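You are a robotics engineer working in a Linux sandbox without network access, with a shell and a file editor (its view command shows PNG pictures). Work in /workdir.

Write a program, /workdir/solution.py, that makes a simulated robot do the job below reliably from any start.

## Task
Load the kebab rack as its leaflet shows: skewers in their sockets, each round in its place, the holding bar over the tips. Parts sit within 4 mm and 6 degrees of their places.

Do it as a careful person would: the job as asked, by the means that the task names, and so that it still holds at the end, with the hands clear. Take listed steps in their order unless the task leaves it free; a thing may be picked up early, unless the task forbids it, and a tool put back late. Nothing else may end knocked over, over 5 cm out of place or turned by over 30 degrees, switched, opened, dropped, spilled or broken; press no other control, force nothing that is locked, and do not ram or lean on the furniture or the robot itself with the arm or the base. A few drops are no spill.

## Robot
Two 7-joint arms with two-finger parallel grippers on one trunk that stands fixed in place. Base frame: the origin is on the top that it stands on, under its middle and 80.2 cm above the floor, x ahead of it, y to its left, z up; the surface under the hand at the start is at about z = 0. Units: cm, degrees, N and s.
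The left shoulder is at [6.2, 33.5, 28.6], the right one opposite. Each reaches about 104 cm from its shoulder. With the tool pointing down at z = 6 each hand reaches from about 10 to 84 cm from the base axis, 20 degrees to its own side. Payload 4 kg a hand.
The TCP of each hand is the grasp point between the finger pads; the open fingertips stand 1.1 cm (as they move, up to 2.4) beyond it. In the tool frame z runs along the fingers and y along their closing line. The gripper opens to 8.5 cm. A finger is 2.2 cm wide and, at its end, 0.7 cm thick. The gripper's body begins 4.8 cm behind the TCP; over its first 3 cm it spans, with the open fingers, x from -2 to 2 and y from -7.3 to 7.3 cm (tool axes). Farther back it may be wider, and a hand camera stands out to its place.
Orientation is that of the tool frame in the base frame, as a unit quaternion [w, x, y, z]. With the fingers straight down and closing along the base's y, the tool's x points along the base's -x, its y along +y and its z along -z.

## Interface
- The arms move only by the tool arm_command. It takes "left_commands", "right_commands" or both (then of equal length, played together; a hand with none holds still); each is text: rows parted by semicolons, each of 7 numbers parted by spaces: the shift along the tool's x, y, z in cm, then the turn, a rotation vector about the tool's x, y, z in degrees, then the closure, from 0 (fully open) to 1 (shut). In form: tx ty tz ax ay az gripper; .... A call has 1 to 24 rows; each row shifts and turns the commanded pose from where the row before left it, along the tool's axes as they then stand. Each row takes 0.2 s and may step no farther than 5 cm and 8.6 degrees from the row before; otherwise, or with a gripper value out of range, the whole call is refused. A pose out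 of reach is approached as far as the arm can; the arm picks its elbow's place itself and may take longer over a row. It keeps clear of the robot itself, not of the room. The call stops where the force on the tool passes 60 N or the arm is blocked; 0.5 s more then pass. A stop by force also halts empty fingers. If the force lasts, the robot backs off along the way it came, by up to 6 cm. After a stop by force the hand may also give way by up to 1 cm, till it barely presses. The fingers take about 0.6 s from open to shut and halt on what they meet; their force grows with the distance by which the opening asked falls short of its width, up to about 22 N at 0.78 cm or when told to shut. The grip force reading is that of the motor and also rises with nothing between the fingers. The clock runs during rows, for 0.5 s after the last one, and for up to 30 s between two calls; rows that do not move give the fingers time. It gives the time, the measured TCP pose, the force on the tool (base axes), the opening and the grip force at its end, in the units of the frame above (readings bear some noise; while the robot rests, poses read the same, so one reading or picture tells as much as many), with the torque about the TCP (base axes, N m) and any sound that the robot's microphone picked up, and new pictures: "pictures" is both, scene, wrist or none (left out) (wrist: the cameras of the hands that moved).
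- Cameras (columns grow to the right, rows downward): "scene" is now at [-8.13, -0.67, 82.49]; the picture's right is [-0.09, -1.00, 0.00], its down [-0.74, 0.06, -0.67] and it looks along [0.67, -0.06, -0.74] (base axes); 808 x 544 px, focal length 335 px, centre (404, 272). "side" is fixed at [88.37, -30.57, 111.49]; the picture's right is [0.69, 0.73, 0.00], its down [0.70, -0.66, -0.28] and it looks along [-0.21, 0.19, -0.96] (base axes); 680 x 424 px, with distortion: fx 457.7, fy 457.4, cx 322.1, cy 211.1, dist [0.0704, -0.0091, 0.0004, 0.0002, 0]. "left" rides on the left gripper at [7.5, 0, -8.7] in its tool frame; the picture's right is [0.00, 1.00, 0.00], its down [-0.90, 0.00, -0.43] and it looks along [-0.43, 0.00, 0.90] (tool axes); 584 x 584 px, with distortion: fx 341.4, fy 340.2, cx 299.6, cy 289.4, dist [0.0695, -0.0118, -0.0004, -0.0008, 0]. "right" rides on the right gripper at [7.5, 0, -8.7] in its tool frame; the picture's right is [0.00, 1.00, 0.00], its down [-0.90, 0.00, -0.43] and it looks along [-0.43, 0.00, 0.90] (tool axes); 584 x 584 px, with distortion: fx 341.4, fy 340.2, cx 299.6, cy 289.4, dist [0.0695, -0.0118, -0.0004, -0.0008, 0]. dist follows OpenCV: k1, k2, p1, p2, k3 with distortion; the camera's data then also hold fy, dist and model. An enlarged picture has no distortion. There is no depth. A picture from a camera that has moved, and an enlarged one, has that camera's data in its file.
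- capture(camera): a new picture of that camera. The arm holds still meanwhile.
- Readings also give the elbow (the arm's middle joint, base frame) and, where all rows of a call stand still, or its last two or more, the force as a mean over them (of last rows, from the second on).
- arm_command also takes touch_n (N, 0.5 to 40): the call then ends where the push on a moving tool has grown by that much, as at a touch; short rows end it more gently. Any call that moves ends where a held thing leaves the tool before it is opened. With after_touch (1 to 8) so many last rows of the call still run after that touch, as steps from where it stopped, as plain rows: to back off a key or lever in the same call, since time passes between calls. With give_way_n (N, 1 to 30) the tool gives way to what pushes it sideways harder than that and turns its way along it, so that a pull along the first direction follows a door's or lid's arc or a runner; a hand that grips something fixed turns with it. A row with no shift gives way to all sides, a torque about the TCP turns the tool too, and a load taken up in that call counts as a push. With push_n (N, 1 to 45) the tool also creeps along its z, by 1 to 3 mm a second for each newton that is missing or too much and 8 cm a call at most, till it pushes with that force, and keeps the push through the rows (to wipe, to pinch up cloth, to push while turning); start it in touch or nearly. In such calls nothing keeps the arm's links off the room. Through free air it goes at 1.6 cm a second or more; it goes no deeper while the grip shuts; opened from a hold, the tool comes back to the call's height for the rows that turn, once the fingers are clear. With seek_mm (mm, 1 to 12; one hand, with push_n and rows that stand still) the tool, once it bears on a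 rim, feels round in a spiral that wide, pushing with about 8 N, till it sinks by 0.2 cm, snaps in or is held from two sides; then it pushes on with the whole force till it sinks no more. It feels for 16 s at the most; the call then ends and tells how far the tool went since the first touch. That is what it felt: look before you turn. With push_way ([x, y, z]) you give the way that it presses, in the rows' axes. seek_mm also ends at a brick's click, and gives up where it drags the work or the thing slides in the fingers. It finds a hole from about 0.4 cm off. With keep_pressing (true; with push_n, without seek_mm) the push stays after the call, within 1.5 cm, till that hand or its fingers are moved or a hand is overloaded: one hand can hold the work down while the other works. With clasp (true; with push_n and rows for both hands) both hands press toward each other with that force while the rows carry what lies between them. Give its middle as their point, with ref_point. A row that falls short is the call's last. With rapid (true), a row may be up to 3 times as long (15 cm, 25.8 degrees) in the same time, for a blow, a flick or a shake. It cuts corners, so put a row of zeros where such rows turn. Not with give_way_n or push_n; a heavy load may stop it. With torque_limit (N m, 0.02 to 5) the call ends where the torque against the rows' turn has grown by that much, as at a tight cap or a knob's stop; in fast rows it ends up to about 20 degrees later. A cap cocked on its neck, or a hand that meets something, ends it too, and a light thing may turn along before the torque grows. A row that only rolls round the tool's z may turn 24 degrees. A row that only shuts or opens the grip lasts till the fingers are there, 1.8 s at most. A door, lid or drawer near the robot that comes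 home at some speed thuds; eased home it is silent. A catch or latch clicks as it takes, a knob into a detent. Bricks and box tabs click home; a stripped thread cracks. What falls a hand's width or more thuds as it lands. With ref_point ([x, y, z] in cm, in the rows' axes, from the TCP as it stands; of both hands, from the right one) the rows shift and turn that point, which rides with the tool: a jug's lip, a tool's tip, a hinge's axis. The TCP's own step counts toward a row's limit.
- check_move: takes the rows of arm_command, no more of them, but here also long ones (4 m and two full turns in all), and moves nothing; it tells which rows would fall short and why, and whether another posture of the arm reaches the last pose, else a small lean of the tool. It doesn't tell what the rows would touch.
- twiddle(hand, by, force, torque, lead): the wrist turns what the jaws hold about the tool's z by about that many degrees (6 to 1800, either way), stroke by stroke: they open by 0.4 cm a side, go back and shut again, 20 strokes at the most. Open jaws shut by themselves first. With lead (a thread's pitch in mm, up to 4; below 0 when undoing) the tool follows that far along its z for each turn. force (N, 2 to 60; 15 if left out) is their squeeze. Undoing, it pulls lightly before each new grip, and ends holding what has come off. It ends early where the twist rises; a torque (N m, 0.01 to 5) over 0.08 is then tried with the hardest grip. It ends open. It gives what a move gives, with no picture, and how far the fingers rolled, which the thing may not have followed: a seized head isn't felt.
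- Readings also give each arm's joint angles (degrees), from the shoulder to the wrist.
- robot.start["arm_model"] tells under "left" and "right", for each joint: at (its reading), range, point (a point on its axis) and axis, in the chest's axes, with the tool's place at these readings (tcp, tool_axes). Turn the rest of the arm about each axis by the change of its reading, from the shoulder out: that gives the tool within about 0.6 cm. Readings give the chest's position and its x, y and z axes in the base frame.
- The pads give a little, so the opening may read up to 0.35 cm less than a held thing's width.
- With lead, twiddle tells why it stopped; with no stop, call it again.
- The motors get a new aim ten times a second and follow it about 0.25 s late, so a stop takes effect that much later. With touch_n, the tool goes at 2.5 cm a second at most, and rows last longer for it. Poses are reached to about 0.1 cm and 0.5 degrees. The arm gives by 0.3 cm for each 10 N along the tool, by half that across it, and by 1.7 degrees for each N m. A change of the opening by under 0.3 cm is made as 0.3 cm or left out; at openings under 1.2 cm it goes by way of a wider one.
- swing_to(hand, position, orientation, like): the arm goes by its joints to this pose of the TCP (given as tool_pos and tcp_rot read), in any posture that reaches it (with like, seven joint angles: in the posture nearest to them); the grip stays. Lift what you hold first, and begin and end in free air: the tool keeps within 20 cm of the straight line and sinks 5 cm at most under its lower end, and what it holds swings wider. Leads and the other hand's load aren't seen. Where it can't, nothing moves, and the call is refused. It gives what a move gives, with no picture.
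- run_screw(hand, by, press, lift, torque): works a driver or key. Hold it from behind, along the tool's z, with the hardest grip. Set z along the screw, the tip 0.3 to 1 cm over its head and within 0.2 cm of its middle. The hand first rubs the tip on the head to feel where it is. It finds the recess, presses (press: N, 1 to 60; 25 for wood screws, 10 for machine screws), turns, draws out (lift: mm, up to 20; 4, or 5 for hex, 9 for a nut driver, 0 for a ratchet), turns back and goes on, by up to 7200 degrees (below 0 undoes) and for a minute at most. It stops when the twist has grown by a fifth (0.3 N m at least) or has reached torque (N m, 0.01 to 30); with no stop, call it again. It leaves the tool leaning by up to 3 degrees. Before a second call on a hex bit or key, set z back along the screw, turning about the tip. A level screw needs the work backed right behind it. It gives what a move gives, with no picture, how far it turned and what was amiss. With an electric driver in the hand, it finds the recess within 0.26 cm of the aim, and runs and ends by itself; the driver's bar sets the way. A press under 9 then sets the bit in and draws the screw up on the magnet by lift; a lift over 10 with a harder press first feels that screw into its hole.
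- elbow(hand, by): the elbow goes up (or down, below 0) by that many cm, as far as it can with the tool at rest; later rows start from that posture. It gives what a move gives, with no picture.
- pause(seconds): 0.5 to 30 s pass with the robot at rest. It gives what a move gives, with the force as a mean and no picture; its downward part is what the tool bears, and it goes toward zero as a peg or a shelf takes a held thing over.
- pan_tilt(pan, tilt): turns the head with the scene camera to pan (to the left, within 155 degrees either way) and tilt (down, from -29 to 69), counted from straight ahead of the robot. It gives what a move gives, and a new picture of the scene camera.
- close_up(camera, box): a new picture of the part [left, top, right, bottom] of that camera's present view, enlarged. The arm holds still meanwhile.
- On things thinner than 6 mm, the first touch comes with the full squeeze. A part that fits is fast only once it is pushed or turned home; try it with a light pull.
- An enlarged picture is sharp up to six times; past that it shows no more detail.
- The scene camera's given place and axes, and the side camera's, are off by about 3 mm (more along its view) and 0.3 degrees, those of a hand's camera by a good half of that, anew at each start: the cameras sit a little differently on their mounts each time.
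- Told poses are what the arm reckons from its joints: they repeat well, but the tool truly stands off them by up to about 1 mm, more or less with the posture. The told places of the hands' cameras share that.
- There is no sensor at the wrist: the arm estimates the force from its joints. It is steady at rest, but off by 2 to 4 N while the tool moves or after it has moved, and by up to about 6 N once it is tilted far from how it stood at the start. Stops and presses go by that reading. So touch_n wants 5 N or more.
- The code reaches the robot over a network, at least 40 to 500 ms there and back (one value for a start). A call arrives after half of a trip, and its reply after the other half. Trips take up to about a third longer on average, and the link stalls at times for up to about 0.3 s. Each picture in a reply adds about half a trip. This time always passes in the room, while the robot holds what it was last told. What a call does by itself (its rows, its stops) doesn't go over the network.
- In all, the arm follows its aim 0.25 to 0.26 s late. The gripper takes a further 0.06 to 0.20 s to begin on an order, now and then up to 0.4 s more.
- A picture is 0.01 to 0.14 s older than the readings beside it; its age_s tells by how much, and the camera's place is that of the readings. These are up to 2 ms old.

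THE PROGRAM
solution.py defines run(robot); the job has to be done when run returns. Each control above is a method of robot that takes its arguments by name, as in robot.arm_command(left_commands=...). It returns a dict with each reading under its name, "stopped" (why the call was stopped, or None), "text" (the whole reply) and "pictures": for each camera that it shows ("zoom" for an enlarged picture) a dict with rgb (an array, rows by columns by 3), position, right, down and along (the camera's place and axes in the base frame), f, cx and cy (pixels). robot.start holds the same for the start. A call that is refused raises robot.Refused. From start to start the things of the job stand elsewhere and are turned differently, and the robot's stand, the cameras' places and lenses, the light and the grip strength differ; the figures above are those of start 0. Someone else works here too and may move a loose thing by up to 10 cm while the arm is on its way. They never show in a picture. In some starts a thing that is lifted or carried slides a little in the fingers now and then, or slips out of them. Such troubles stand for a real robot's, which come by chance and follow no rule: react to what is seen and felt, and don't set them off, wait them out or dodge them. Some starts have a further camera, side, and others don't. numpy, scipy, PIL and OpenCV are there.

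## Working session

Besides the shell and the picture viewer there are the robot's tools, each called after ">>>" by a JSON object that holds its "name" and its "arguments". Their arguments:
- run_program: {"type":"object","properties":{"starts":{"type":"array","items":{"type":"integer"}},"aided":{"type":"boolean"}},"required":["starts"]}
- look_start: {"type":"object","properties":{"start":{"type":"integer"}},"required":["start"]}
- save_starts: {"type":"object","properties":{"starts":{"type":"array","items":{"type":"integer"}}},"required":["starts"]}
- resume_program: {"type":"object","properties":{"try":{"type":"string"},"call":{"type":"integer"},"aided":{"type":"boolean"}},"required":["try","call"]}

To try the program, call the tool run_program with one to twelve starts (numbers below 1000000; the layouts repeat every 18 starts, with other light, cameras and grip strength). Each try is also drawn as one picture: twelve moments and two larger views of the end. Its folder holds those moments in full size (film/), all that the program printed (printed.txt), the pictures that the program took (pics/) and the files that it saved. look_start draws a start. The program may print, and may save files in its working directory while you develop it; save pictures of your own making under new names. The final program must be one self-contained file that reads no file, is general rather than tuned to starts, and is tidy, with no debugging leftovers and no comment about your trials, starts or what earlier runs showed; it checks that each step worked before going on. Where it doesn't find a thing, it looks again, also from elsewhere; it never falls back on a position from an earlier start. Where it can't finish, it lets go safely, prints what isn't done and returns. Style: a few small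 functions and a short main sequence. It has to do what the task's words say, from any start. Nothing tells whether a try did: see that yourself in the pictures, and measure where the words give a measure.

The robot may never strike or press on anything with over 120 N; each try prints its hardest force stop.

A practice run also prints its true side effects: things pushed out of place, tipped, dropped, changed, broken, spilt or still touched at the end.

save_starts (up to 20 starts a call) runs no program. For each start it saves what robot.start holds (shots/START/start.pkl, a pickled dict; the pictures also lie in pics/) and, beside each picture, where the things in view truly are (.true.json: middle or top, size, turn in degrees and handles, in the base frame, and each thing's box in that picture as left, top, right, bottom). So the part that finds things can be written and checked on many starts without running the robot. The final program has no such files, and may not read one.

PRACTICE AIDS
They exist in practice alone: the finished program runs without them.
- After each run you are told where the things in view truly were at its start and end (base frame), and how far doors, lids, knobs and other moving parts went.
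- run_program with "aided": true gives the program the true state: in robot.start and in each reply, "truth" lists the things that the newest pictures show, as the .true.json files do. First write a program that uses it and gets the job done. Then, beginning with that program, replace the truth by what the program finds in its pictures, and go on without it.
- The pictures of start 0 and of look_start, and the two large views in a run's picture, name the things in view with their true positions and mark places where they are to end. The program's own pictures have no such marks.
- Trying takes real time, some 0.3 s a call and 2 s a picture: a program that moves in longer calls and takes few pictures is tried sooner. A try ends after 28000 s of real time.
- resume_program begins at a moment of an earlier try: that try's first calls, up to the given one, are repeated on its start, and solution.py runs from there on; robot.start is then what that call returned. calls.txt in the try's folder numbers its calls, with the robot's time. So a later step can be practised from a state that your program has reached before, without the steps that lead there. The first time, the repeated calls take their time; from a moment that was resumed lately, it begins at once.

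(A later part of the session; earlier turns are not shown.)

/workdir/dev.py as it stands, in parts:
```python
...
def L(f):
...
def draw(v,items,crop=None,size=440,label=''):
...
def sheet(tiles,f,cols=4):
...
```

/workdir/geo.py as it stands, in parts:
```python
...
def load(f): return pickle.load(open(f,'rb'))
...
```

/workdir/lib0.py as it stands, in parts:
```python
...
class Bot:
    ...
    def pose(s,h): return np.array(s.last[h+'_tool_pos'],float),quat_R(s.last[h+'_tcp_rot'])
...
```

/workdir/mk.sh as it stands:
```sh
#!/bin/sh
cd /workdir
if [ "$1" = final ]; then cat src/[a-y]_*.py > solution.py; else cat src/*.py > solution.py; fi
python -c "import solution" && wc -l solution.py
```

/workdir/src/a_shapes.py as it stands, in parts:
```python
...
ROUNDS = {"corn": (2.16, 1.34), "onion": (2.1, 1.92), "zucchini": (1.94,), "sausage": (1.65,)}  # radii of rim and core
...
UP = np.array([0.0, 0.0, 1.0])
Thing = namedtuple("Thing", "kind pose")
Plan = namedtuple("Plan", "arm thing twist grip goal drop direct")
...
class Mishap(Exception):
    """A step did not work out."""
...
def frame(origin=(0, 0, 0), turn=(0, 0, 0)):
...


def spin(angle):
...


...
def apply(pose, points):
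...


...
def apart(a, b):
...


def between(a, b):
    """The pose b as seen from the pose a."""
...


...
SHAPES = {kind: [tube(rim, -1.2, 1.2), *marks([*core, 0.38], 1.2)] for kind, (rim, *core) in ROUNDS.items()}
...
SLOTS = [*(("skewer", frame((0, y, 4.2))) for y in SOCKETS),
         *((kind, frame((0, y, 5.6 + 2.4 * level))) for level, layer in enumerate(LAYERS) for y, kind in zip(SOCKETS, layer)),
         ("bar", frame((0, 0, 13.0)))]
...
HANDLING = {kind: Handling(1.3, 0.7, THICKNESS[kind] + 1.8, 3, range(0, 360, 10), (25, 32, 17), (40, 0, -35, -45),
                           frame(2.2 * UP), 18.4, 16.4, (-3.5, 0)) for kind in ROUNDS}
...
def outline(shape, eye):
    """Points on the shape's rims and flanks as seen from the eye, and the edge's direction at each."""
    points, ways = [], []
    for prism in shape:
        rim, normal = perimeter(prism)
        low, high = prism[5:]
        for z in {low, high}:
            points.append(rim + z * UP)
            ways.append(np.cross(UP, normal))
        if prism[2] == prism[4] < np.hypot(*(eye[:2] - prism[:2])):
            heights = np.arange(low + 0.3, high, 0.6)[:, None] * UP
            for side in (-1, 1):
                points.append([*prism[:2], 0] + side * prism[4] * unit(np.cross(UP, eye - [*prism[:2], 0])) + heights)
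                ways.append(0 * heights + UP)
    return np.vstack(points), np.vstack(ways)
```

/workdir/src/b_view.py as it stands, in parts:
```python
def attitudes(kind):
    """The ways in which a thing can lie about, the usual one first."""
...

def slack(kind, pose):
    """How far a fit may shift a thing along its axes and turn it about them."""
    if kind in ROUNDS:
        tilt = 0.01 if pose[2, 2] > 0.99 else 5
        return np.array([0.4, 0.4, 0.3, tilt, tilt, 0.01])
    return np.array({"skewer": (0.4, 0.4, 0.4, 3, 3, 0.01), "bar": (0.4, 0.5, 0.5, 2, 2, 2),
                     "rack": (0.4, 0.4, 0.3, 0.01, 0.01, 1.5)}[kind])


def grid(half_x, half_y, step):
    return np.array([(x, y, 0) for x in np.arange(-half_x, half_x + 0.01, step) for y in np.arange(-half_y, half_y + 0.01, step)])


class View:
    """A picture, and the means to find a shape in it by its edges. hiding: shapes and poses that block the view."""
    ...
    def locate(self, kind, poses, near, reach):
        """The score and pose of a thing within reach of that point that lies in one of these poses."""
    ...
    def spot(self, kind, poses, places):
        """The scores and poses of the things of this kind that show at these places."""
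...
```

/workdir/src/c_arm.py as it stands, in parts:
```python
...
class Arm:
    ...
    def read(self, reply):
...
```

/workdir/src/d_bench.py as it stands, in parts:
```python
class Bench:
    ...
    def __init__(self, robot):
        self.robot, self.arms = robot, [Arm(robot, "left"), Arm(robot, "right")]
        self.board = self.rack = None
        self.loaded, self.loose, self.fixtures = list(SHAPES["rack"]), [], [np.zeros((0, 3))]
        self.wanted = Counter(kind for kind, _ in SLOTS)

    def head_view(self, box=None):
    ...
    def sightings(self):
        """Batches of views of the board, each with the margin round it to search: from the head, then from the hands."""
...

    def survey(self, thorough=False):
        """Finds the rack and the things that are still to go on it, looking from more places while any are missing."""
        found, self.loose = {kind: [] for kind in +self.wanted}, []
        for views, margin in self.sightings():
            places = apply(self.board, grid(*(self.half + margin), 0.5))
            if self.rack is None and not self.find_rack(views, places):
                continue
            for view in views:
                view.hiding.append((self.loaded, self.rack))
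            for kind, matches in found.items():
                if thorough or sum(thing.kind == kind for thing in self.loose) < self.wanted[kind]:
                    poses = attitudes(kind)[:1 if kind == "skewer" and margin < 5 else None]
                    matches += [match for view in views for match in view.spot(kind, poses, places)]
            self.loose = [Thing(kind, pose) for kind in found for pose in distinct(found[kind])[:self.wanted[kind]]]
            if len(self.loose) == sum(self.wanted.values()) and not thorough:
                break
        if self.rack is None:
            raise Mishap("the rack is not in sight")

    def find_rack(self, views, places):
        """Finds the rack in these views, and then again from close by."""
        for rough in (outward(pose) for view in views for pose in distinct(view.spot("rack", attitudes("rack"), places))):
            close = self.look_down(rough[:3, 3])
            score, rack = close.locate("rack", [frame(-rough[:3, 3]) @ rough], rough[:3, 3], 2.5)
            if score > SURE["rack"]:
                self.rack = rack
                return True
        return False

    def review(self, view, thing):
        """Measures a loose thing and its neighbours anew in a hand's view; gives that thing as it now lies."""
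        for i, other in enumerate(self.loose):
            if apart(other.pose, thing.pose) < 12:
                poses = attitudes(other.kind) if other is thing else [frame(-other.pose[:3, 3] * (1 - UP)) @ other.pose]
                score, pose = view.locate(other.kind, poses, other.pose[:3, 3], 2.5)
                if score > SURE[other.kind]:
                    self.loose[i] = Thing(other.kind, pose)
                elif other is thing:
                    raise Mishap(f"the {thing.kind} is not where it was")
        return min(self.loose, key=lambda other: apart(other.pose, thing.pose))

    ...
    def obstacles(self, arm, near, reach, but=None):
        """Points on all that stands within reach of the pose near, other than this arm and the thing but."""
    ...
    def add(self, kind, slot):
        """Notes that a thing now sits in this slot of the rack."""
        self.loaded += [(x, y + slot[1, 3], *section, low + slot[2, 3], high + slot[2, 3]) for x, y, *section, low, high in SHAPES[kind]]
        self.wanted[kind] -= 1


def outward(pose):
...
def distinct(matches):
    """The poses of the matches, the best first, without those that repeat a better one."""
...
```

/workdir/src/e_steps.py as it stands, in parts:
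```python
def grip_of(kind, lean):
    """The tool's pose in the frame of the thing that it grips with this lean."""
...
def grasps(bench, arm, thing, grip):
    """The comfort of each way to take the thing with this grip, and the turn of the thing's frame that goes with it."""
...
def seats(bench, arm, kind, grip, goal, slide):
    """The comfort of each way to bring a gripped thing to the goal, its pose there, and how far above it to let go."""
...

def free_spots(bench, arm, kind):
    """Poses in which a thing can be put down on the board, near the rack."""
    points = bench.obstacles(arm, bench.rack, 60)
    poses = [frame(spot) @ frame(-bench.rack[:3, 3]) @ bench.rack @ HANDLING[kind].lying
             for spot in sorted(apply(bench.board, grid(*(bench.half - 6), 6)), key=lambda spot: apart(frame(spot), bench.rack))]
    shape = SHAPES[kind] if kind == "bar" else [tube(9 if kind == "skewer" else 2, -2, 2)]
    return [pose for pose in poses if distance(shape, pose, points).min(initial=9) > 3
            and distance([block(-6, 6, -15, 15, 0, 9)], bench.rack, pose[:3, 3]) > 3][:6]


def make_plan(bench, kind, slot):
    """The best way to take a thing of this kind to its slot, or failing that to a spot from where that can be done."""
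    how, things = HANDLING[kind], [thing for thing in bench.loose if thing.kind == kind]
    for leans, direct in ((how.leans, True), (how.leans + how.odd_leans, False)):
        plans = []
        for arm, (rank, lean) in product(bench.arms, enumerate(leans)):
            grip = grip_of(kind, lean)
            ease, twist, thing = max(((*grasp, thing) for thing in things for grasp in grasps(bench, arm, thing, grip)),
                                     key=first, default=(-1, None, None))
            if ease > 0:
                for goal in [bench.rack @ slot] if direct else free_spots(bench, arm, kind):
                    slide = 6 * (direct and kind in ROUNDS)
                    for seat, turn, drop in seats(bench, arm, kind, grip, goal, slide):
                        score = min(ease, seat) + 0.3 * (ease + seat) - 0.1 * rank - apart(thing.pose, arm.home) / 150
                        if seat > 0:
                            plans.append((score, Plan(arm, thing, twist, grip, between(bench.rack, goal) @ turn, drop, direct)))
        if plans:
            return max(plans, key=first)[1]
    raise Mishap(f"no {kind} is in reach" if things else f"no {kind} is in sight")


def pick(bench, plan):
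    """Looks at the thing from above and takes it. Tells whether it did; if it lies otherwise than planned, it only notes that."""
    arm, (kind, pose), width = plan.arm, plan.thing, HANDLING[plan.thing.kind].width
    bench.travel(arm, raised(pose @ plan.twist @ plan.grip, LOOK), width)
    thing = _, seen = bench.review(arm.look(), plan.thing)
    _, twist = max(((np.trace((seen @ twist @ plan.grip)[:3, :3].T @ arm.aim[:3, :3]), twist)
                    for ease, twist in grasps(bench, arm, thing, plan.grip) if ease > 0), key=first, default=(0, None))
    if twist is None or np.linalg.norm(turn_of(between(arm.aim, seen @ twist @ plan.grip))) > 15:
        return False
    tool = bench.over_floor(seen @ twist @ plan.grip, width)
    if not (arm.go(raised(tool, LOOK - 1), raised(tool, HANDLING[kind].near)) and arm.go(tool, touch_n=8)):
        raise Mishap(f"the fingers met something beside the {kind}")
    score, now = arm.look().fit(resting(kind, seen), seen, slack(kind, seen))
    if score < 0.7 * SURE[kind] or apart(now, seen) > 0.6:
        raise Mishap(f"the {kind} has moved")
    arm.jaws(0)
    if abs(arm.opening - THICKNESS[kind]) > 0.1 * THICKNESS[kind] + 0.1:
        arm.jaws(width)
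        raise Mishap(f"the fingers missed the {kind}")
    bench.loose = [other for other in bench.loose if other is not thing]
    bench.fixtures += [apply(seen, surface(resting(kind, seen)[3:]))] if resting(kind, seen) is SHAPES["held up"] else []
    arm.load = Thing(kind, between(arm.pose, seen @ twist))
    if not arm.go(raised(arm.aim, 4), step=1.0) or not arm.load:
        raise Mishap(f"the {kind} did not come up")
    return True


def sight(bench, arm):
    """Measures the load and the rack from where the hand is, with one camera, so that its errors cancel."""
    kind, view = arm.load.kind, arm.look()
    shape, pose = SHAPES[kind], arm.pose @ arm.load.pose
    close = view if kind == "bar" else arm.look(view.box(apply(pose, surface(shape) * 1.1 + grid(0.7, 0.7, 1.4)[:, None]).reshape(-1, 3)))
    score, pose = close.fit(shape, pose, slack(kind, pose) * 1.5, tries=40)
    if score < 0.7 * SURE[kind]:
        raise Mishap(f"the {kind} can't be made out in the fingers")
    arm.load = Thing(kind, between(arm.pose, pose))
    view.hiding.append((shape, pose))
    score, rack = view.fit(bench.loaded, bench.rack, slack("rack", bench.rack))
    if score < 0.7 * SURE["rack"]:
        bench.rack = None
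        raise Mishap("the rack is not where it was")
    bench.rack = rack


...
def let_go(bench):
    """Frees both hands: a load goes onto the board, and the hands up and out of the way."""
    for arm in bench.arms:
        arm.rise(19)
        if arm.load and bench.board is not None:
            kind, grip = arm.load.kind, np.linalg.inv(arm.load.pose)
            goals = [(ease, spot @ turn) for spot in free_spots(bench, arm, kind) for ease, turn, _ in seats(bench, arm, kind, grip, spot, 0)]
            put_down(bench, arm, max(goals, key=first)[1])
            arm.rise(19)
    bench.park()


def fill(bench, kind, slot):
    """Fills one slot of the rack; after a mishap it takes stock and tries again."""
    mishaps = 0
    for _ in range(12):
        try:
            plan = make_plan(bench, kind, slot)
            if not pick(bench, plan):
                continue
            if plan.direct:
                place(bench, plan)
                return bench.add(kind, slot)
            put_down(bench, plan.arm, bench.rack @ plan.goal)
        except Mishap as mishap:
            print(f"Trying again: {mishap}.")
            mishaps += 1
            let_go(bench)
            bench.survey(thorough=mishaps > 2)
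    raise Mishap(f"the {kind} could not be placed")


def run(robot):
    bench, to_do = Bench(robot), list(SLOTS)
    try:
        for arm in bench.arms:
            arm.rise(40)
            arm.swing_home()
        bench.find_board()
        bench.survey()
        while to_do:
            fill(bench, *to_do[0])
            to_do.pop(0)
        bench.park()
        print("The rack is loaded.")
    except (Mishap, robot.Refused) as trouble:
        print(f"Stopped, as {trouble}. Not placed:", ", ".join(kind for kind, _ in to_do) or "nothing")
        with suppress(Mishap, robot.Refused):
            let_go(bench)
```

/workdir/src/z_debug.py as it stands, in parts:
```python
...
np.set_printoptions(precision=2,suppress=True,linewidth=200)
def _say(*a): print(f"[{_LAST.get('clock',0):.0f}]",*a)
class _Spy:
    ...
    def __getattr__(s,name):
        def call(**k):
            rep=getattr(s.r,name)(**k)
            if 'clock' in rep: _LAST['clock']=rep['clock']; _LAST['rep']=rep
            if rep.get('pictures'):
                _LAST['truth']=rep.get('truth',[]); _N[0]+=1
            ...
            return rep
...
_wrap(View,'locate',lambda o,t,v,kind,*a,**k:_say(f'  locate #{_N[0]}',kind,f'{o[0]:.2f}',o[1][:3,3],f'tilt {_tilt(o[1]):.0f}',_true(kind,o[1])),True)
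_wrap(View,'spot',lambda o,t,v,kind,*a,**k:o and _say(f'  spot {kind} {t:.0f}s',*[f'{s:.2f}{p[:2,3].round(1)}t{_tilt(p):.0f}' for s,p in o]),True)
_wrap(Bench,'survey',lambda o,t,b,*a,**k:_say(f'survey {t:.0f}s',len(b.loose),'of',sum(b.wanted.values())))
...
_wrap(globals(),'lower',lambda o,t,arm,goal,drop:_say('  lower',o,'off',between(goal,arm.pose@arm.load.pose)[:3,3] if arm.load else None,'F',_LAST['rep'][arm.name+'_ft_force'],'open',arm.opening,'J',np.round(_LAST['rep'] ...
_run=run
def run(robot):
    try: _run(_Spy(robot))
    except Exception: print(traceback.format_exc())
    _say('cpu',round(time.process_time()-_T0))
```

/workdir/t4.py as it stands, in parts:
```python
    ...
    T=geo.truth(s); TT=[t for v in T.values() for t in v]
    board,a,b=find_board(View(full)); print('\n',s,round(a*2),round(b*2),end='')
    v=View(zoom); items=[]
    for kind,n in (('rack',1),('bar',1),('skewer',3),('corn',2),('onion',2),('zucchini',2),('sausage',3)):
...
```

```bash
cd /workdir; grep -v " spot " runs/016_start14/printed.txt | head -70 | cut -c1-260
```

```text
[34]   locate #6 rack 0.48 [58.31 -7.04 -0.19] tilt 0 err [-0.19 -0.04 -0.19] truetilt 0 yawerr 0.1
[34] survey 28s 13 of 13
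[34] PLAN 3s skewer [66.68 22.58  3.56] left lean 10 h 50 -> -40 [ 0.  -7.   4.2] drop 0.0 
[64]   locate #7 skewer 0.53 [67.63 22.96  3.57] tilt 0 err [ 0.12 -0.04 -0.03] truetilt 0
[64]   locate #7 skewer 0.48 [67.62 15.95  3.63] tilt 1 err [ 0.1  -0.09  0.03] truetilt 0
[64]   locate #7 skewer 0.57 [67.63 29.99  3.6 ] tilt 0 err [ 0.14 -0.04 -0.  ] truetilt 0
[69]   fit #8 skewer 0.42 moved [-0.02  0.01 -0.  ] tilt 0.2 err [ 0.09 -0.04 -0.03] truetilt 0
[78]   fit #10 skewer 0.52 moved [0.13 0.   0.16] tilt 0.4 err [-0.01 -0.12  0.07] truetilt 0
[78]   fit #10 rack 0.47 moved [ 0.12 -0.13  0.11] tilt 0.0 err [-0.07 -0.16 -0.08] truetilt 0 yawerr -0.1
[85]   lower True off [0.02 0.08 0.21] F [0.2, 1.1, 2.3] open 0.59 J [39. 57. -9. 50.  9. 64. -6.]
[88]   fit #11 skewer 0.48 moved [-0.01 -0.03 -0.05] tilt 0.2 err [-0.1  -0.12 -0.14] truetilt 0
[88] PLAN 2s skewer [67.63 29.99  3.6 ] left lean 10 h -60 -> -50 [0.  0.  4.2] drop 0.0 
[95]   locate #12 skewer 0.52 [67.42 29.89  3.58] tilt 1 err [-0.1  -0.07 -0.02] truetilt 0
[101]   fit #13 skewer 0.46 moved [-0.02  0.02  0.  ] tilt 0.3 err [-0.1  -0.07 -0.02] truetilt 0
[108]    ! arm_command left stopped in row 10 (left hand): the held thing left the tool; the commanded pose is now the measured one ['stopped in row 10 (left hand): the held thing left the tool; the commanded pose is now the measured one'] [55.6, 9.28, 17.89] 
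Trying again: the skewer has left the fingers.
[116] survey 24s 12 of 12
[116] PLAN 2s skewer [66.63 15.65  3.6 ] left lean 10 h 30 -> -50 [0.  0.  4.2] drop 0.0 
[147]   locate #18 skewer 0.59 [67.6  15.94  3.52] tilt 3 err [ 0.31  0.08 -0.09] truetilt 0
[147]   locate #18 skewer 0.15 [67.56 23.06  3.07] tilt 1 err [ 0.1   7.06 -0.54] truetilt 0
[153]   fit #19 skewer 0.37 moved [-0.01 -0.02  0.02] tilt 0.6 err [ 0.12 -0.06 -0.06] truetilt 0
[160]   fit #21 skewer 0.47 moved [ 0.09 -0.09  0.07] tilt 1.3 err [-0.01 -0.19 -0.02] truetilt 3
[160]   fit #21 rack 0.44 moved [-0.01 -0.    0.07] tilt 0.0 err [-0.08 -0.17 -0.02] truetilt 0 yawerr -0.1
[166]    ! arm_command left stopped in row 8 (left hand): the force on the tool changed by as much as was asked; the commanded pose now lies on the row's line, as far along as the tool got [] [58.68, -7.19, 14.72] [0.5, 1.4, -0.3] open 0.59 [ 30.  51. -15.  60
[166]   lower False off [-0.06 -0.    2.35] F [0.5, 1.4, -0.3] open 0.59 J [ 30.  51. -15.  60.  10.  62.   8.]
[169]   fit #23 skewer 0.48 moved [ 0.06  0.04 -0.06] tilt 1.1 err [-0.08 -0.14 -0.03] truetilt 2
[169]   fit #23 rack 0.44 moved [-0.01 -0.02 -0.01] tilt 0.0 err [-0.09 -0.19 -0.03] truetilt 0 yawerr -0.1
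[176]   lower True off [ 0.   -0.07  0.1 ] F [0.6, 0.2, 0.2] open 0.59 J [ 31.  53. -14.  59.  11.  62.   7.]
[179]   fit #24 skewer 0.40 moved [-0.04 -0.14 -0.1 ] tilt 0.2 err [-0.16 -0.04 -0.13] truetilt 0
[179] PLAN 1s skewer [66.6  22.56  3.72] left lean 0 h 20 -> -110 [0.  7.  4.2] drop 0.0 
[184]   locate #25 skewer 0.15 [67.49 22.88  3.12] tilt 1 err [14.34 14.83  4.42] truetilt 83
Trying again: the skewer is not where it was.
[193] survey 23s 11 of 11
[193] PLAN 2s skewer [66.6  22.56  3.72] left lean 0 h 20 -> -110 [0.  7.  4.2] drop 0.0 
[223]   locate #30 skewer 0.16 [67.48 22.87  3.06] tilt 1 err [14.34 14.77  4.36] truetilt 83
Trying again: the skewer is not where it was.
[231] survey 24s 11 of 11
[231] PLAN 1s skewer [66.6  22.56  3.72] left lean 0 h 10 -> -110 [0.  7.  4.2] drop 0.0 
[262]   locate #35 skewer 0.12 [67.48 22.86  3.08] tilt 1 err [14.34 14.77  4.38] truetilt 83
Trying again: the skewer is not where it was.
[356] survey 152s 11 of 11
[356] PLAN 2s skewer [66.55 15.7   3.58] left lean 0 h 30 -> -110 [0.  7.  4.2] drop 0.0 
[370]   locate #44 skewer 0.12 [67.48 15.86  3.21] tilt 3 err [14.54  7.87  4.51] truetilt 83
Trying again: the skewer is not where it was.
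[467] survey 131s 11 of 11
[467] PLAN 2s skewer [66.55 15.7   3.58] left lean 0 h 30 -> -110 [0.  7.  4.2] drop 0.0 
[482]   locate #53 skewer 0.15 [67.49 15.87  3.07] tilt 2 err [14.51  7.8   4.37] truetilt 83
Trying again: the skewer is not where it was.
[581] survey 161s 11 of 11
[581] PLAN 2s skewer [66.55 15.7   3.58] left lean 0 h 30 -> -110 [0.  7.  4.2] drop 0.0 
[598]   locate #62 skewer 0.14 [67.49 15.82  2.86] tilt 2 err [14.37  7.84  4.16] truetilt 83
Trying again: the skewer is not where it was.
[695] survey 147s 11 of 11
[695] PLAN 2s skewer [66.55 15.7   3.58] left lean 0 h 30 -> -110 [0.  7.  4.2] drop 0.0 
[713]   locate #71 skewer 0.10 [67.5  15.88  3.6 ] tilt 5 err [14.65  8.03  4.89] truetilt 83
Trying again: the skewer is not where it was.
[813] survey 144s 11 of 11
[813] PLAN 1s skewer [66.54 15.7   3.58] left lean 0 h 30 -> -110 [0.  7.  4.2] drop 0.0 
[829]   locate #80 skewer 0.16 [67.51 15.82  3.09] tilt 0 err [14.42  7.71  4.39] truetilt 83
Trying again: the skewer is not where it was.
[917] survey 135s 11 of 11
[917] PLAN 1s skewer [66.55 15.7   3.58] left lean 0 h 30 -> -110 [0.  7.  4.2] drop 0.0 
[930]   locate #89 skewer 0.16 [67.51 15.88  3.03] tilt 1 err [14.33  7.83  4.32] truetilt 83
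Trying again: the skewer is not where it was.
[1030] survey 138s 11 of 11
[1030] PLAN 2s skewer [66.55 15.7   3.58] left lean 0 h 30 -> -110 [0.  7.  4.2] drop 0.0 
[1045]   locate #98 skewer 0.14 [67.52 15.86  3.33] tilt 1 err [14.39  7.79  4.63] truetilt 83
Trying again: the skewer is not where it was.
[1139] survey 137s 11 of 11
[1139] PLAN 2s skewer [66.55 15.7   3.58] left lean 0 h 30 -> -110 [0.  7.  4.2] drop 0.0 
```

```bash
cd /workdir && cat > show.py <<'E'
import sys
from dev import *
d=sys.argv[1]; ims=[]
for n in sys.argv[3:]:
    p=L(f'runs/{d}/{int(n):03d}.pkl'); im=p['rgb'][:,:,::-1].copy(); cv2.putText(im,n,(4,16),0,0.6,(0,255,255),1,cv2.LINE_AA); ims.append(im)
sheet(ims,'v/show.png',int(sys.argv[2]))
E
python show.py 016_start14 2 15 17 12 25; sed -n 20,50p runs/016_start14/calls.txt
```

```text
20 72.6 s arm_command
21 77.8 s arm_command
22 77.9 s capture
23 78.3 s close_up
24 80.0 s arm_command
25 81.2 s arm_command
26 83.9 s arm_command
27 85.2 s arm_command
28 86.4 s arm_command
29 87.9 s arm_command
30 88.1 s capture
31 95.4 s arm_command
32 95.6 s capture
33 97.7 s arm_command
34 100.8 s arm_command
35 100.9 s capture
36 102.5 s arm_command
37 104.1 s arm_command
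38 107.7 s arm_command
39 108.6 s arm_command
40 109.5 s arm_command
41 114.6 s arm_command
42 115.9 s swing_to
43 116.1 s capture
44 116.5 s close_up
45 116.9 s close_up
46 117.3 s close_up
47 147.2 s arm_command
48 147.3 s capture
49 149.6 s arm_command
50 152.6 s arm_command
```

View /workdir/v/show.png

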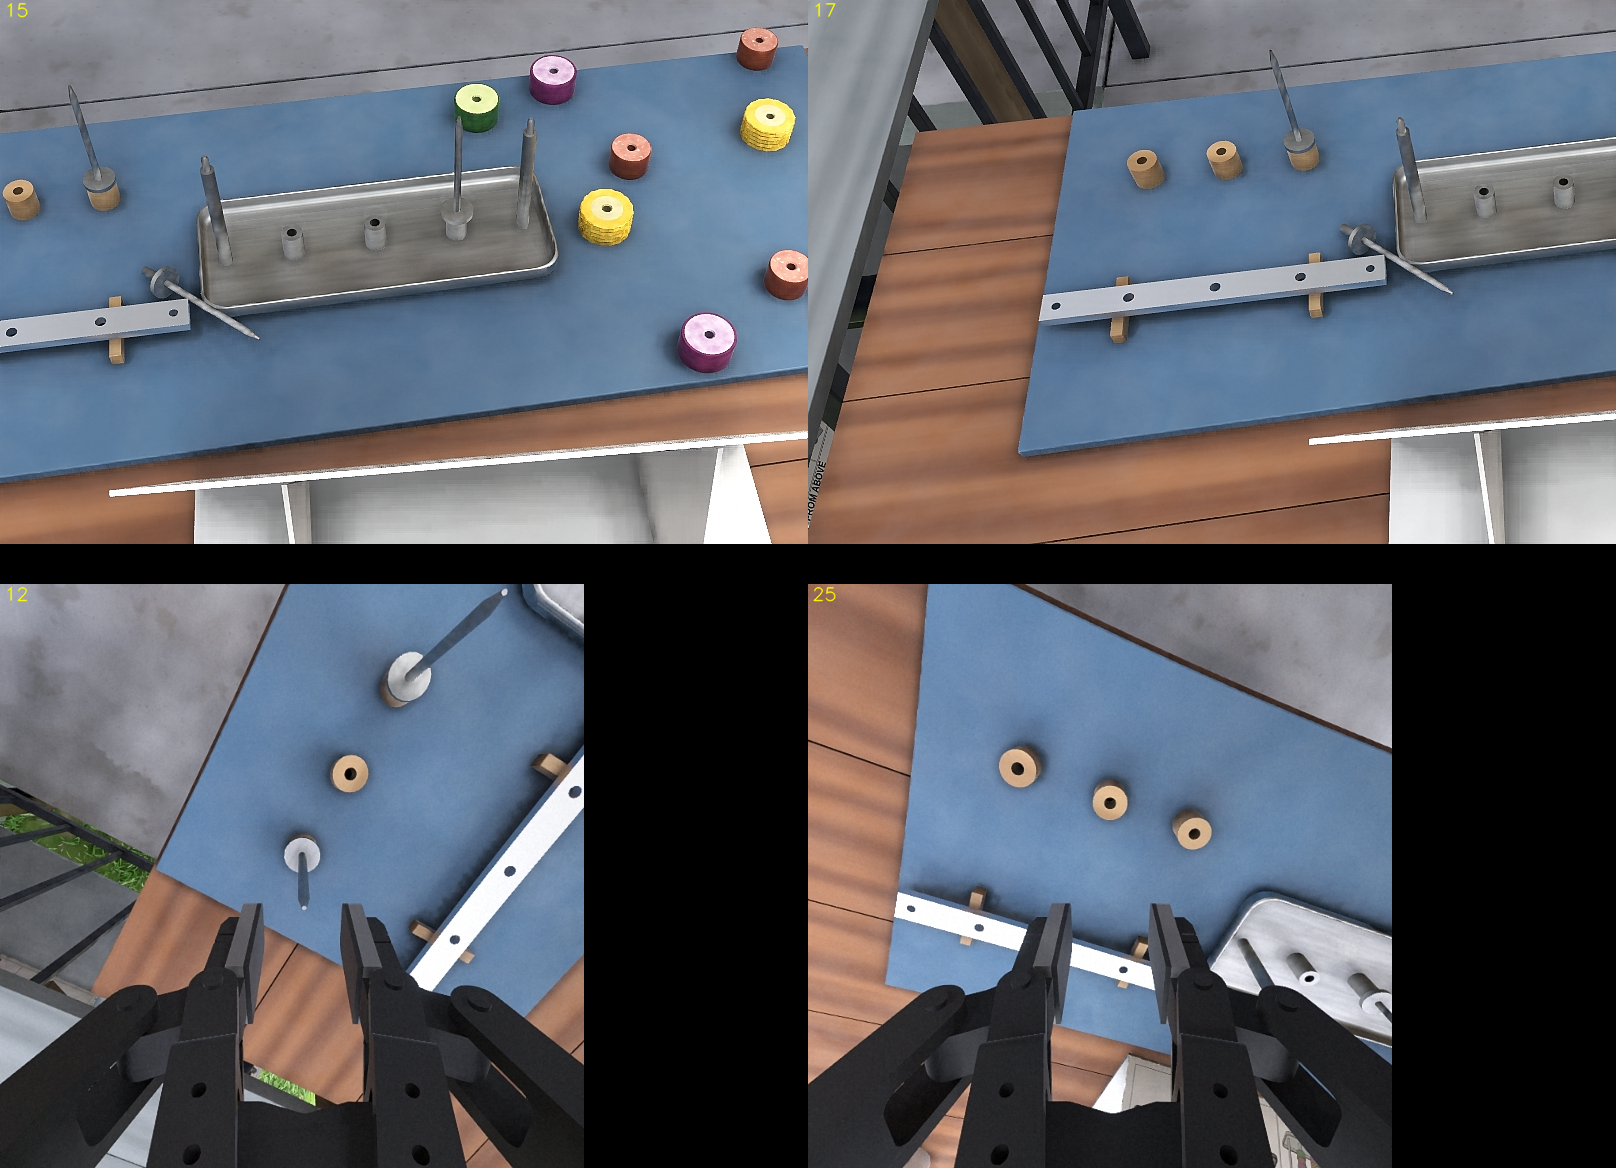

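```bash
cd /workdir && python - <<'E'
from dev import *
for n in (7,8,9,11,12,13,14,15,18,19):
    p=L(f'runs/016_start14/{n:03d}.pkl')
    print(n,p['cam'],p['left_tool_pos'],p['left_opening'],[(t['centre'],t['tilt']) for t in p['truth'] if 'skewer' in t['name']])
E
grep -n "left the tool" runs/016_start14/printed.txt | cut -c250-600; ls runs/016_start14 runs/016_start14/film | head -40 | tr '\n' ' '
```

```text
7 left [66.57, 22.31, 19.66] 3.07 [([67.5, 16.0, 7.8], 0), ([67.5, 23.0, 7.8], 0), ([67.5, 30.0, 7.8], 0)]
8 left [67.53, 22.81, 11.72] 3.07 [([67.5, 16.0, 7.8], 0), ([67.5, 23.0, 7.8], 0), ([67.5, 30.0, 7.8], 0)]
9 left [57.04, -13.05, 19.3] 0.59 [([67.5, 16.0, 7.8], 0), ([57.1, -13.1, 15.4], 0), ([67.5, 30.0, 7.8], 0)]
11 left [58.43, -13.94, 19.38] 2.28 [([67.5, 16.0, 7.8], 0), ([58.5, -14.0, 8.4], 0), ([67.5, 30.0, 7.8], 0)]
12 left [67.66, 29.95, 19.76] 3.0 [([67.5, 16.0, 7.8], 0), ([58.5, -14.0, 8.4], 0), ([67.5, 30.0, 7.8], 0)]
13 left [67.41, 29.98, 11.71] 3.0 [([67.5, 16.0, 7.8], 0), ([58.5, -14.0, 8.4], 0), ([67.5, 30.0, 7.8], 0)]
14 scene [40.03, 45.98, 37.99] 8.51 [([67.5, 16.0, 7.8], 0), ([58.5, -14.0, 8.4], 0), ([53.1, 8.1, 2.9], 83)]
15 scene [40.03, 45.98, 37.99] 8.51 [([67.5, 16.0, 7.8], 0), ([58.5, -14.0, 8.4], 0), ([53.1, 8.1, 2.9], 83)]
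18 left [66.42, 15.61, 19.8] 3.0 [([67.5, 16.0, 7.8], 0), ([58.5, -14.0, 8.4], 0), ([53.1, 8.1, 2.9], 83)]
19 left [67.94, 16.16, 11.73] 3.0 [([67.5, 16.0, 7.8], 0), ([58.5, -14.0, 8.4], 0), ([53.1, 8.1, 2.9], 83)]
 9.28, 17.89] [0.8, 1.5, 0.1] open 0.0 [ 11.  34. -18.  86.   6.  52.  25.]
runs/016_start14: 001.pkl 002.pkl 003.pkl 004.pkl 005.pkl 006.pkl 007.pkl 008.pkl 009.pkl 010.pkl 011.pkl 012.pkl 013.pkl 014.pkl 015.pkl 016.pkl 017.pkl 018.pkl 019.pkl 020.pkl 021.pkl 022.pkl 023.pkl 024.pkl 025.pkl 026.pkl 027.pkl 028.pkl 029.pkl 030.pkl 031.pkl 032.pkl 033.pkl 034.pkl 035.pkl 036.pkl 037.pkl 038.pkl 039.pkl 
```

```bash
cd /workdir && python - <<'E'
from dev import *
p=L('runs/016_start14/015.pkl')
print([t for t in p['truth'] if 'skewer' in t['name']])
st=pickle.load(open('shots/14/start.pkl','rb'))
print(st['arm_model']['left']['range'],st['arm_model']['left']['at'])
for n in range(36,46):
    p=L(f'runs/016_start14/{n:03d}.pkl'); print(n,p['cam'],p['position'])
E
python show.py 016_start14 2 41 42
```

```text
[{'name': 'steel skewer', 'centre': [67.5, 16.0, 7.8], 'size': [2.8, 2.8, 13.6], 'yaw': 90.0, 'tilt': 0, 'foot_top_z': [1.0, 14.6]}, {'name': 'steel skewer', 'centre': [58.5, -14.0, 8.4], 'size': [2.8, 2.8, 13.6], 'yaw': 0.0, 'tilt': 0, 'foot_top_z': [1.6, 15.2]}, {'name': 'steel skewer', 'centre': [53.1, 8.1, 2.9], 'size': [2.8, 2.8, 13.6], 'yaw': 108.0, 'tilt': 83, 'foot_top_z': [0.3, 5.4]}]
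[[-175.0, 175.0], [-126.0, 126.0], [-175.0, 175.0], [2.0, 145.0], [-175.0, 175.0], [-117.0, 117.0], [-175.0, 175.0]] [10.11, 19.93, -27.27, 79.45, 9.04, 82.75, 142.91]
36 scene [-8.74 -1.19 81.73]
37 scene [-8.74 -1.19 81.73]
38 scene [-8.74 -1.19 81.73]
39 scene [-8.74 -1.19 81.73]
40 right [ 52.76 -44.59  35.56]
41 right [ 54.78 -24.14  35.58]
42 right [57.03 -3.09 35.6 ]
43 left [54.66 32.22 35.65]
44 left [72.66 19.14 28.65]
45 scene [-8.74 -1.19 81.73]
```

View /workdir/v/show.png

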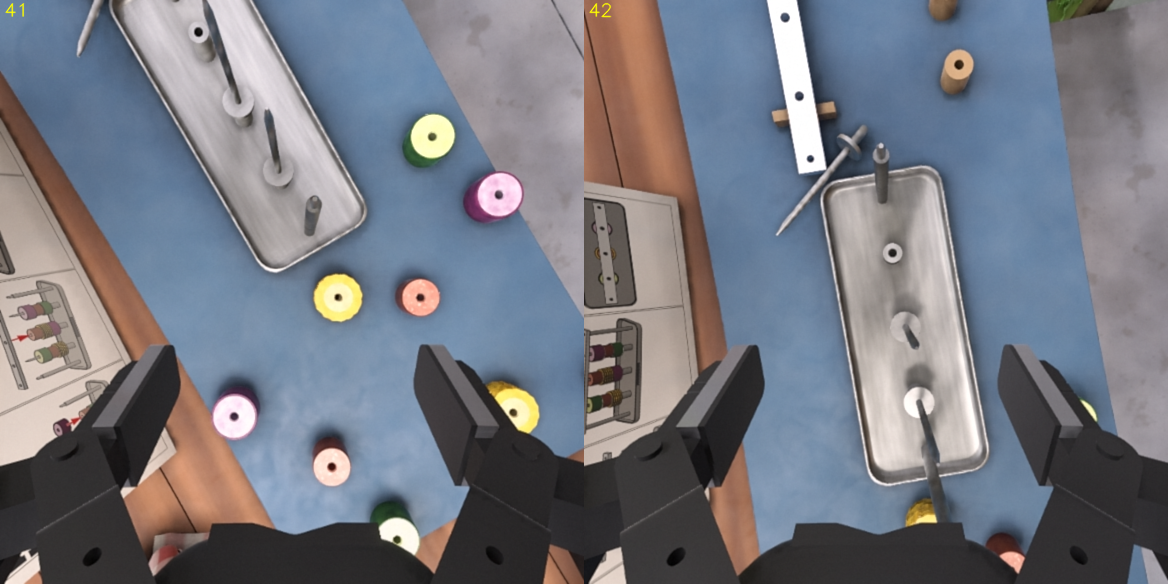

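```bash
cd /workdir && python - <<'E'
from dev import *
tiles=[]
for n in (15,17,42,43):
    v=View(L(f'runs/016_start14/{n:03d}.pkl'))
    poses=[frame(2.4*UP,t*spin(d)[:3,0]) for t in (96.7,83) for d in range(0,360,5)]
    t=time.time(); s,p=v.locate('skewer',poses,np.array([56,11,0.]),3); print(n,round(s,2),p[:3,3],p[:3,2],apply(p,(0,0,4.2)),time.time()-t)
    tiles.append(draw(v,[(SHAPES['skewer'],p)],label=f'{n} {s:.2f}',size=380))
    poses=poses[:72]
    t=time.time(); s,p=v.locate('skewer',poses,np.array([56,11,0.]),3); print(n,round(s,2),p[:3,3],p[:3,2],apply(p,(0,0,4.2)),time.time()-t)
    tiles.append(draw(v,[(SHAPES['skewer'],p)],label=f'{n} {s:.2f}',size=380))
sheet(tiles,'v/a.png',4)
E
```

```text
15 0.32 [55.56 10.62  2.27] [-0.73 -0.68  0.12] [52.51  7.78  2.78] 0.9972732067108154
15 0.2 [55.62 10.77  2.33] [-0.67 -0.74 -0.04] [52.8   7.66  2.18] 0.4422132968902588
17 0.2 [55.57 10.62  2.23] [-0.77 -0.63  0.13] [52.34  8.    2.77] 0.7611558437347412
17 0.15 [55.68 10.85  2.39] [-0.64 -0.76 -0.11] [52.99  7.67  1.91] 0.5090305805206299
42 0.15 [58.49  8.31  2.44] [-0.99 -0.07 -0.11] [54.32  8.    1.99] 0.7699108123779297
42 0.15 [58.49  8.31  2.44] [-0.99 -0.07 -0.11] [54.32  8.    1.99] 0.44530677795410156
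43 0.19 [56.31 10.86  2.37] [-0.65 -0.76 -0.1 ] [53.6   7.69  1.95] 0.7536885738372803
43 0.19 [56.31 10.86  2.37] [-0.65 -0.76 -0.1 ] [53.6   7.69  1.95] 0.46393823623657227
```

View /workdir/v/a.png

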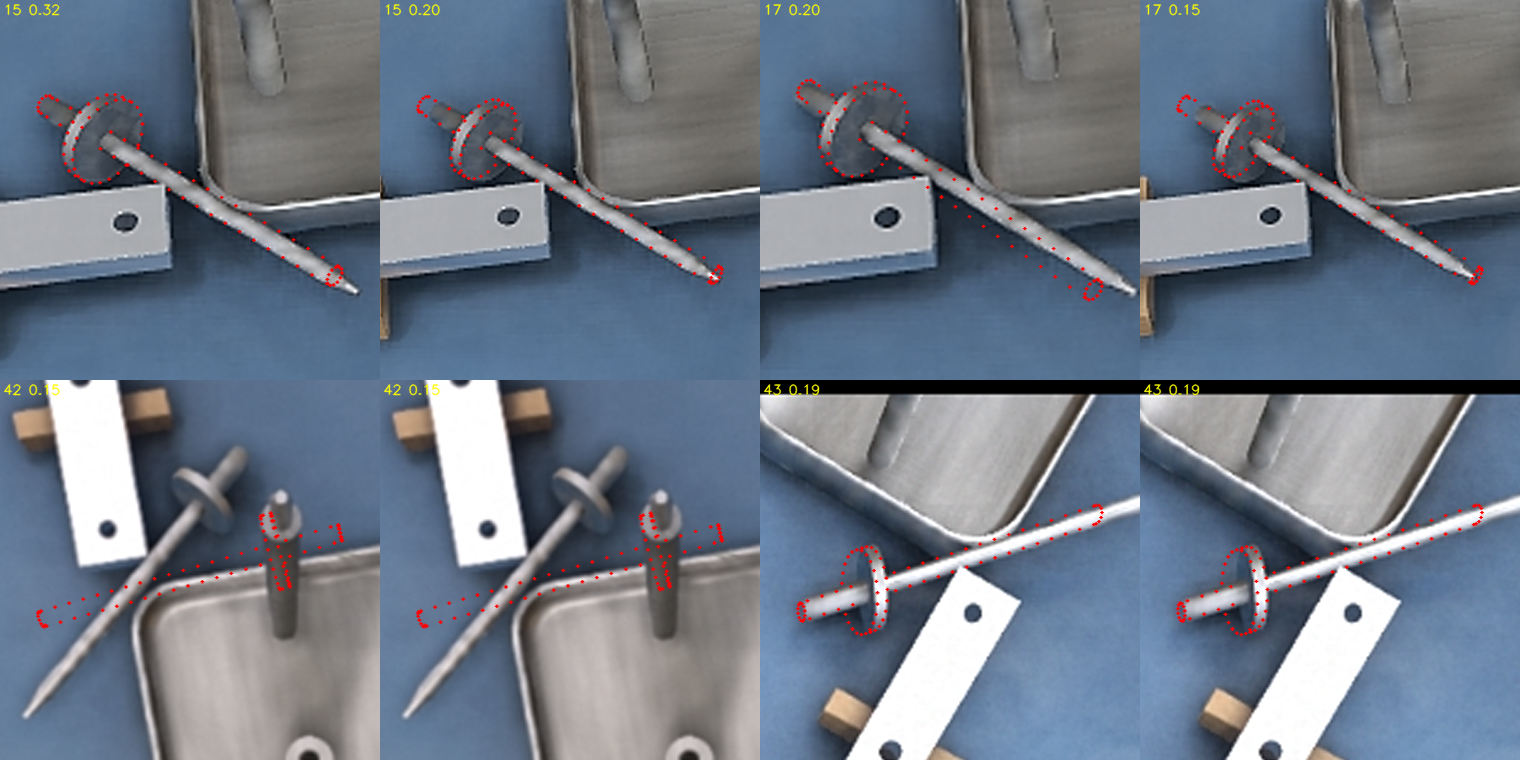

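```bash
cd /workdir && for d in runs/012_start*; do echo $d $(stat -c %y $d/scan.pkl | cut -c12-19) $(stat -c %y $d/film.png | cut -c12-19) $(tail -1 $d/calls.txt); done; stat -c '%n %y' runs/016_start14/{001,007,012,018,025,030}.pkl runs/016_start14/film.png; nproc
```

```text
runs/012_start0 09:00:09 00:00:00 6 16.7 s close_up
runs/012_start1 09:00:55 00:00:00 6 14.2 s close_up
runs/012_start11 09:00:55 00:00:00 6 13.9 s close_up
runs/012_start12 09:00:54 00:00:00 6 15.6 s close_up
runs/012_start13 09:00:28 00:00:00 6 15.2 s close_up
runs/012_start16 09:00:30 00:00:00 6 14.1 s close_up
runs/012_start17 09:00:05 00:00:00 6 13.7 s close_up
runs/012_start2 09:00:05 00:00:00 6 14.4 s close_up
runs/012_start5 09:00:59 00:00:00 6 14.3 s close_up
runs/012_start6 09:00:30 00:00:00 6 14.6 s close_up
runs/012_start8 09:00:09 00:00:00 6 15.6 s close_up
runs/012_start9 09:00:30 00:00:00 6 16.2 s close_up
runs/016_start14/001.pkl 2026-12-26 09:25:43.959895826 +0000
runs/016_start14/007.pkl 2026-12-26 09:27:01.248548804 +0000
runs/016_start14/012.pkl 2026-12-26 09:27:57.099912597 +0000
runs/016_start14/018.pkl 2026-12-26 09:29:23.325894632 +0000
runs/016_start14/025.pkl 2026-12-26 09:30:34.287586758 +0000
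runs/016_start14/030.pkl 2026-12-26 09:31:33.731718283 +0000
runs/016_start14/film.png 1970-01-01 00:00:00.000000000 +0000
2
```

```bash
cd /workdir && python - <<'E'
def sub(p,*pairs):
    s=open(p).read()
    for a,b in pairs:
        assert s.count(a)==1,(p,a,s.count(a))
        s=s.replace(a,b)
    open(p,'w').write(s)
open('ed.py','w').write('''def sub(p,*pairs):
    p='/workdir/src/'+p; s=open(p).read()
    for a,b in pairs:
        assert s.count(a)==1,(p,a,s.count(a))
        s=s.replace(a,b)
    open(p,'w').write(s)
def cut(p,a,b,new):
    p='/workdir/src/'+p; s=open(p).read(); i=s.index(a); j=s.index(b,i+1) if b else len(s)
    open(p,'w').write(s[:i]+new+s[j:])
''')
from ed import *
sub('a_shapes.py',("        for z in {low, high}:\n","        for z in {low, high} if low == high or prism[2] > 0.35 else ():\n"),
 ("np.arange(low + 0.3, high, 0.6)","np.arange(low + 0.2, high, 0.5)"))
cut('b_view.py','def slack','def grid','''def slack(kind, pose):
    """How far a fit may shift a thing that lies about along its axes, and turn it about them."""
    tilt = 2 if kind == "bar" else 0.01 if abs(pose[2, 2]) > 0.99 else 5
    return np.array([0.4, 0.4, 0.3, tilt, tilt, 2 if kind in ("bar", "rack") else 0.01])


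def play(kind):
    """The same for a thing between the fingers, which close along its x."""
    return np.array([0.25, 0.6, 0.6, *{"skewer": (5, 1, 0.01), "bar": (3, 1.5, 1)}.get(kind, (0.01, 0.01, 0.01))])


''')
sub('e_steps.py',("slack(kind, pose) * 1.5, tries=40","play(kind), tries=40"),
 ("    arm.load = Thing(kind, between(arm.pose, seen @ twist))\n","    arm.load = Thing(kind, between(arm.pose, now @ twist))\n"))
cut('d_bench.py','    def survey','    def find_rack','''    def survey(self, kinds):
        """Finds the rack and the loose things of these kinds, looking from more places while any are missing."""
        found = {kind: [] for kind in kinds}
        for views, margin in self.sightings():
            places = apply(self.board, grid(*(self.half + margin), 0.5))
            if self.rack is None and not self.find_rack(views, places):
                continue
            for view in views:
                view.hiding.append((self.loaded, self.rack))
            for kind, matches in list(found.items()):
                matches += [(score, pose) for view in views for score, pose in view.spot(kind, attitudes(kind)[:1 if kind == "skewer" and margin < 5 else None], places)
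                            if not any(other.kind == kind and apart(other.pose, pose) < 2 for other in self.ruled_out)]
                things = [Thing(kind, pose) for pose in distinct(matches)[:self.wanted[kind]]]
                self.loose = [thing for thing in self.loose if thing.kind != kind] + things
                if len(things) == self.wanted[kind]:
                    del found[kind]
            if not found:
                break
        if self.rack is None:
            raise Mishap("the rack is not in sight")

''')
sub('d_bench.py',("        self.wanted = Counter(kind for kind, _ in SLOTS)\n","        self.wanted, self.ruled_out = Counter(kind for kind, _ in SLOTS), []\n"),
 ("                elif other is thing:\n","                elif other is thing:\n                    self.ruled_out.append(thing)\n"),
 ("        self.wanted[kind] -= 1\n","        self.wanted[kind] -= 1\n        self.ruled_out = []\n"))
sub('e_steps.py',("bench.survey(thorough=mishaps > 2)","bench.survey([kind])"),("        bench.survey()\n","        bench.survey(bench.wanted)\n"))
cut('e_steps.py','def make_plan','def pick','''def plans(bench, thing, goals, leans, direct):
    """The score and plan of each way to take the thing to one of these goals."""
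    for arm, (rank, lean) in product(bench.arms, enumerate(leans)):
        grip = grip_of(thing.kind, lean)
        ease, twist = max(grasps(bench, arm, thing, grip), key=first, default=(0, None))
        for goal in goals if ease > 0 else ():
            for seat, turn, drop in seats(bench, arm, thing.kind, grip, goal, 6 * (direct and thing.kind in ROUNDS)):
                score = min(ease, seat) + 0.3 * (ease + seat) - 0.1 * rank - apart(thing.pose, arm.home) / 150
                if seat > 0:
                    yield score, Plan(arm, thing, twist, grip, between(bench.rack, goal) @ turn, drop, direct)


def make_plan(bench, kind, slot):
    """The best way to take the nearest such thing to its slot, or else to a spot from where that can be done."""
    how, things = HANDLING[kind], [thing for thing in bench.loose if thing.kind == kind]
    for thing in sorted(things, key=lambda thing: apart(thing.pose, bench.rack)):
        options = (list(plans(bench, thing, [bench.rack @ slot], how.leans, True))
                   or list(plans(bench, thing, free_spots(bench, kind), how.leans + how.odd_leans, False)))
        if options:
            return max(options, key=first)[1]
    raise Mishap(f"no {kind} is in reach" if things else f"no {kind} is in sight")


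''')
sub('e_steps.py',("def free_spots(bench, arm, kind):","def free_spots(bench, kind):"),("bench.obstacles(arm, bench.rack, 60)","bench.obstacles(bench.arms[0], bench.rack, 60)"),("for spot in free_spots(bench, arm, kind)","for spot in free_spots(bench, kind)"))
sub('z_debug.py',("_run=run\n",'''_fill=fill; _dead=set(); _let_go=let_go; _MIS=[0]
class _Skip(Exception): pass
def let_go(bench):
    _let_go(bench); _MIS[0]+=1
    if _MIS[0]>2: raise _Skip
def fill(bench,kind,slot):
    _MIS[0]=0
    if kind!='skewer' and (slot[1,3] in _dead or kind=='bar' and _dead): return
    try: _fill(bench,kind,slot)
    except _Skip:
        _say('SKIP',kind); _dead.add(slot[1,3]); bench.wanted[kind]-=1; bench.survey([kind])
_run=run
'''),("o and _say(f'  spot","o and _LAST['clock']>60 and _say(f'  spot"),
("    _say('cpu',round(time.process_time()-_T0))","    _say('cpu',round(time.process_time()-_T0)); print('\\n'.join(_BRIEF)[-700:])"),
("def _say(*a): print(f\"[{_LAST.get('clock',0):.0f}]\",*a)","""_BRIEF=[]; _print=print; _LOG=open('log.txt','w')
def _say(*a): _print(f"[{_LAST.get('clock',0):.0f}|{_LAST.get('calls',0)}]",*a,file=_LOG,flush=True)
def print(*a): _say(*a); _print(f"[{_LAST.get('clock',0):.0f}]",*a)"""),
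("            rep=getattr(s.r,name)(**k)\n","            rep=getattr(s.r,name)(**k); _LAST['calls']=_LAST.get('calls',0)+1\n"),
("; print('\\n'.join(_BRIEF)[-700:])",""))
E
./mk.sh; rm -f log.txt
```

```text
902 solution.py
```

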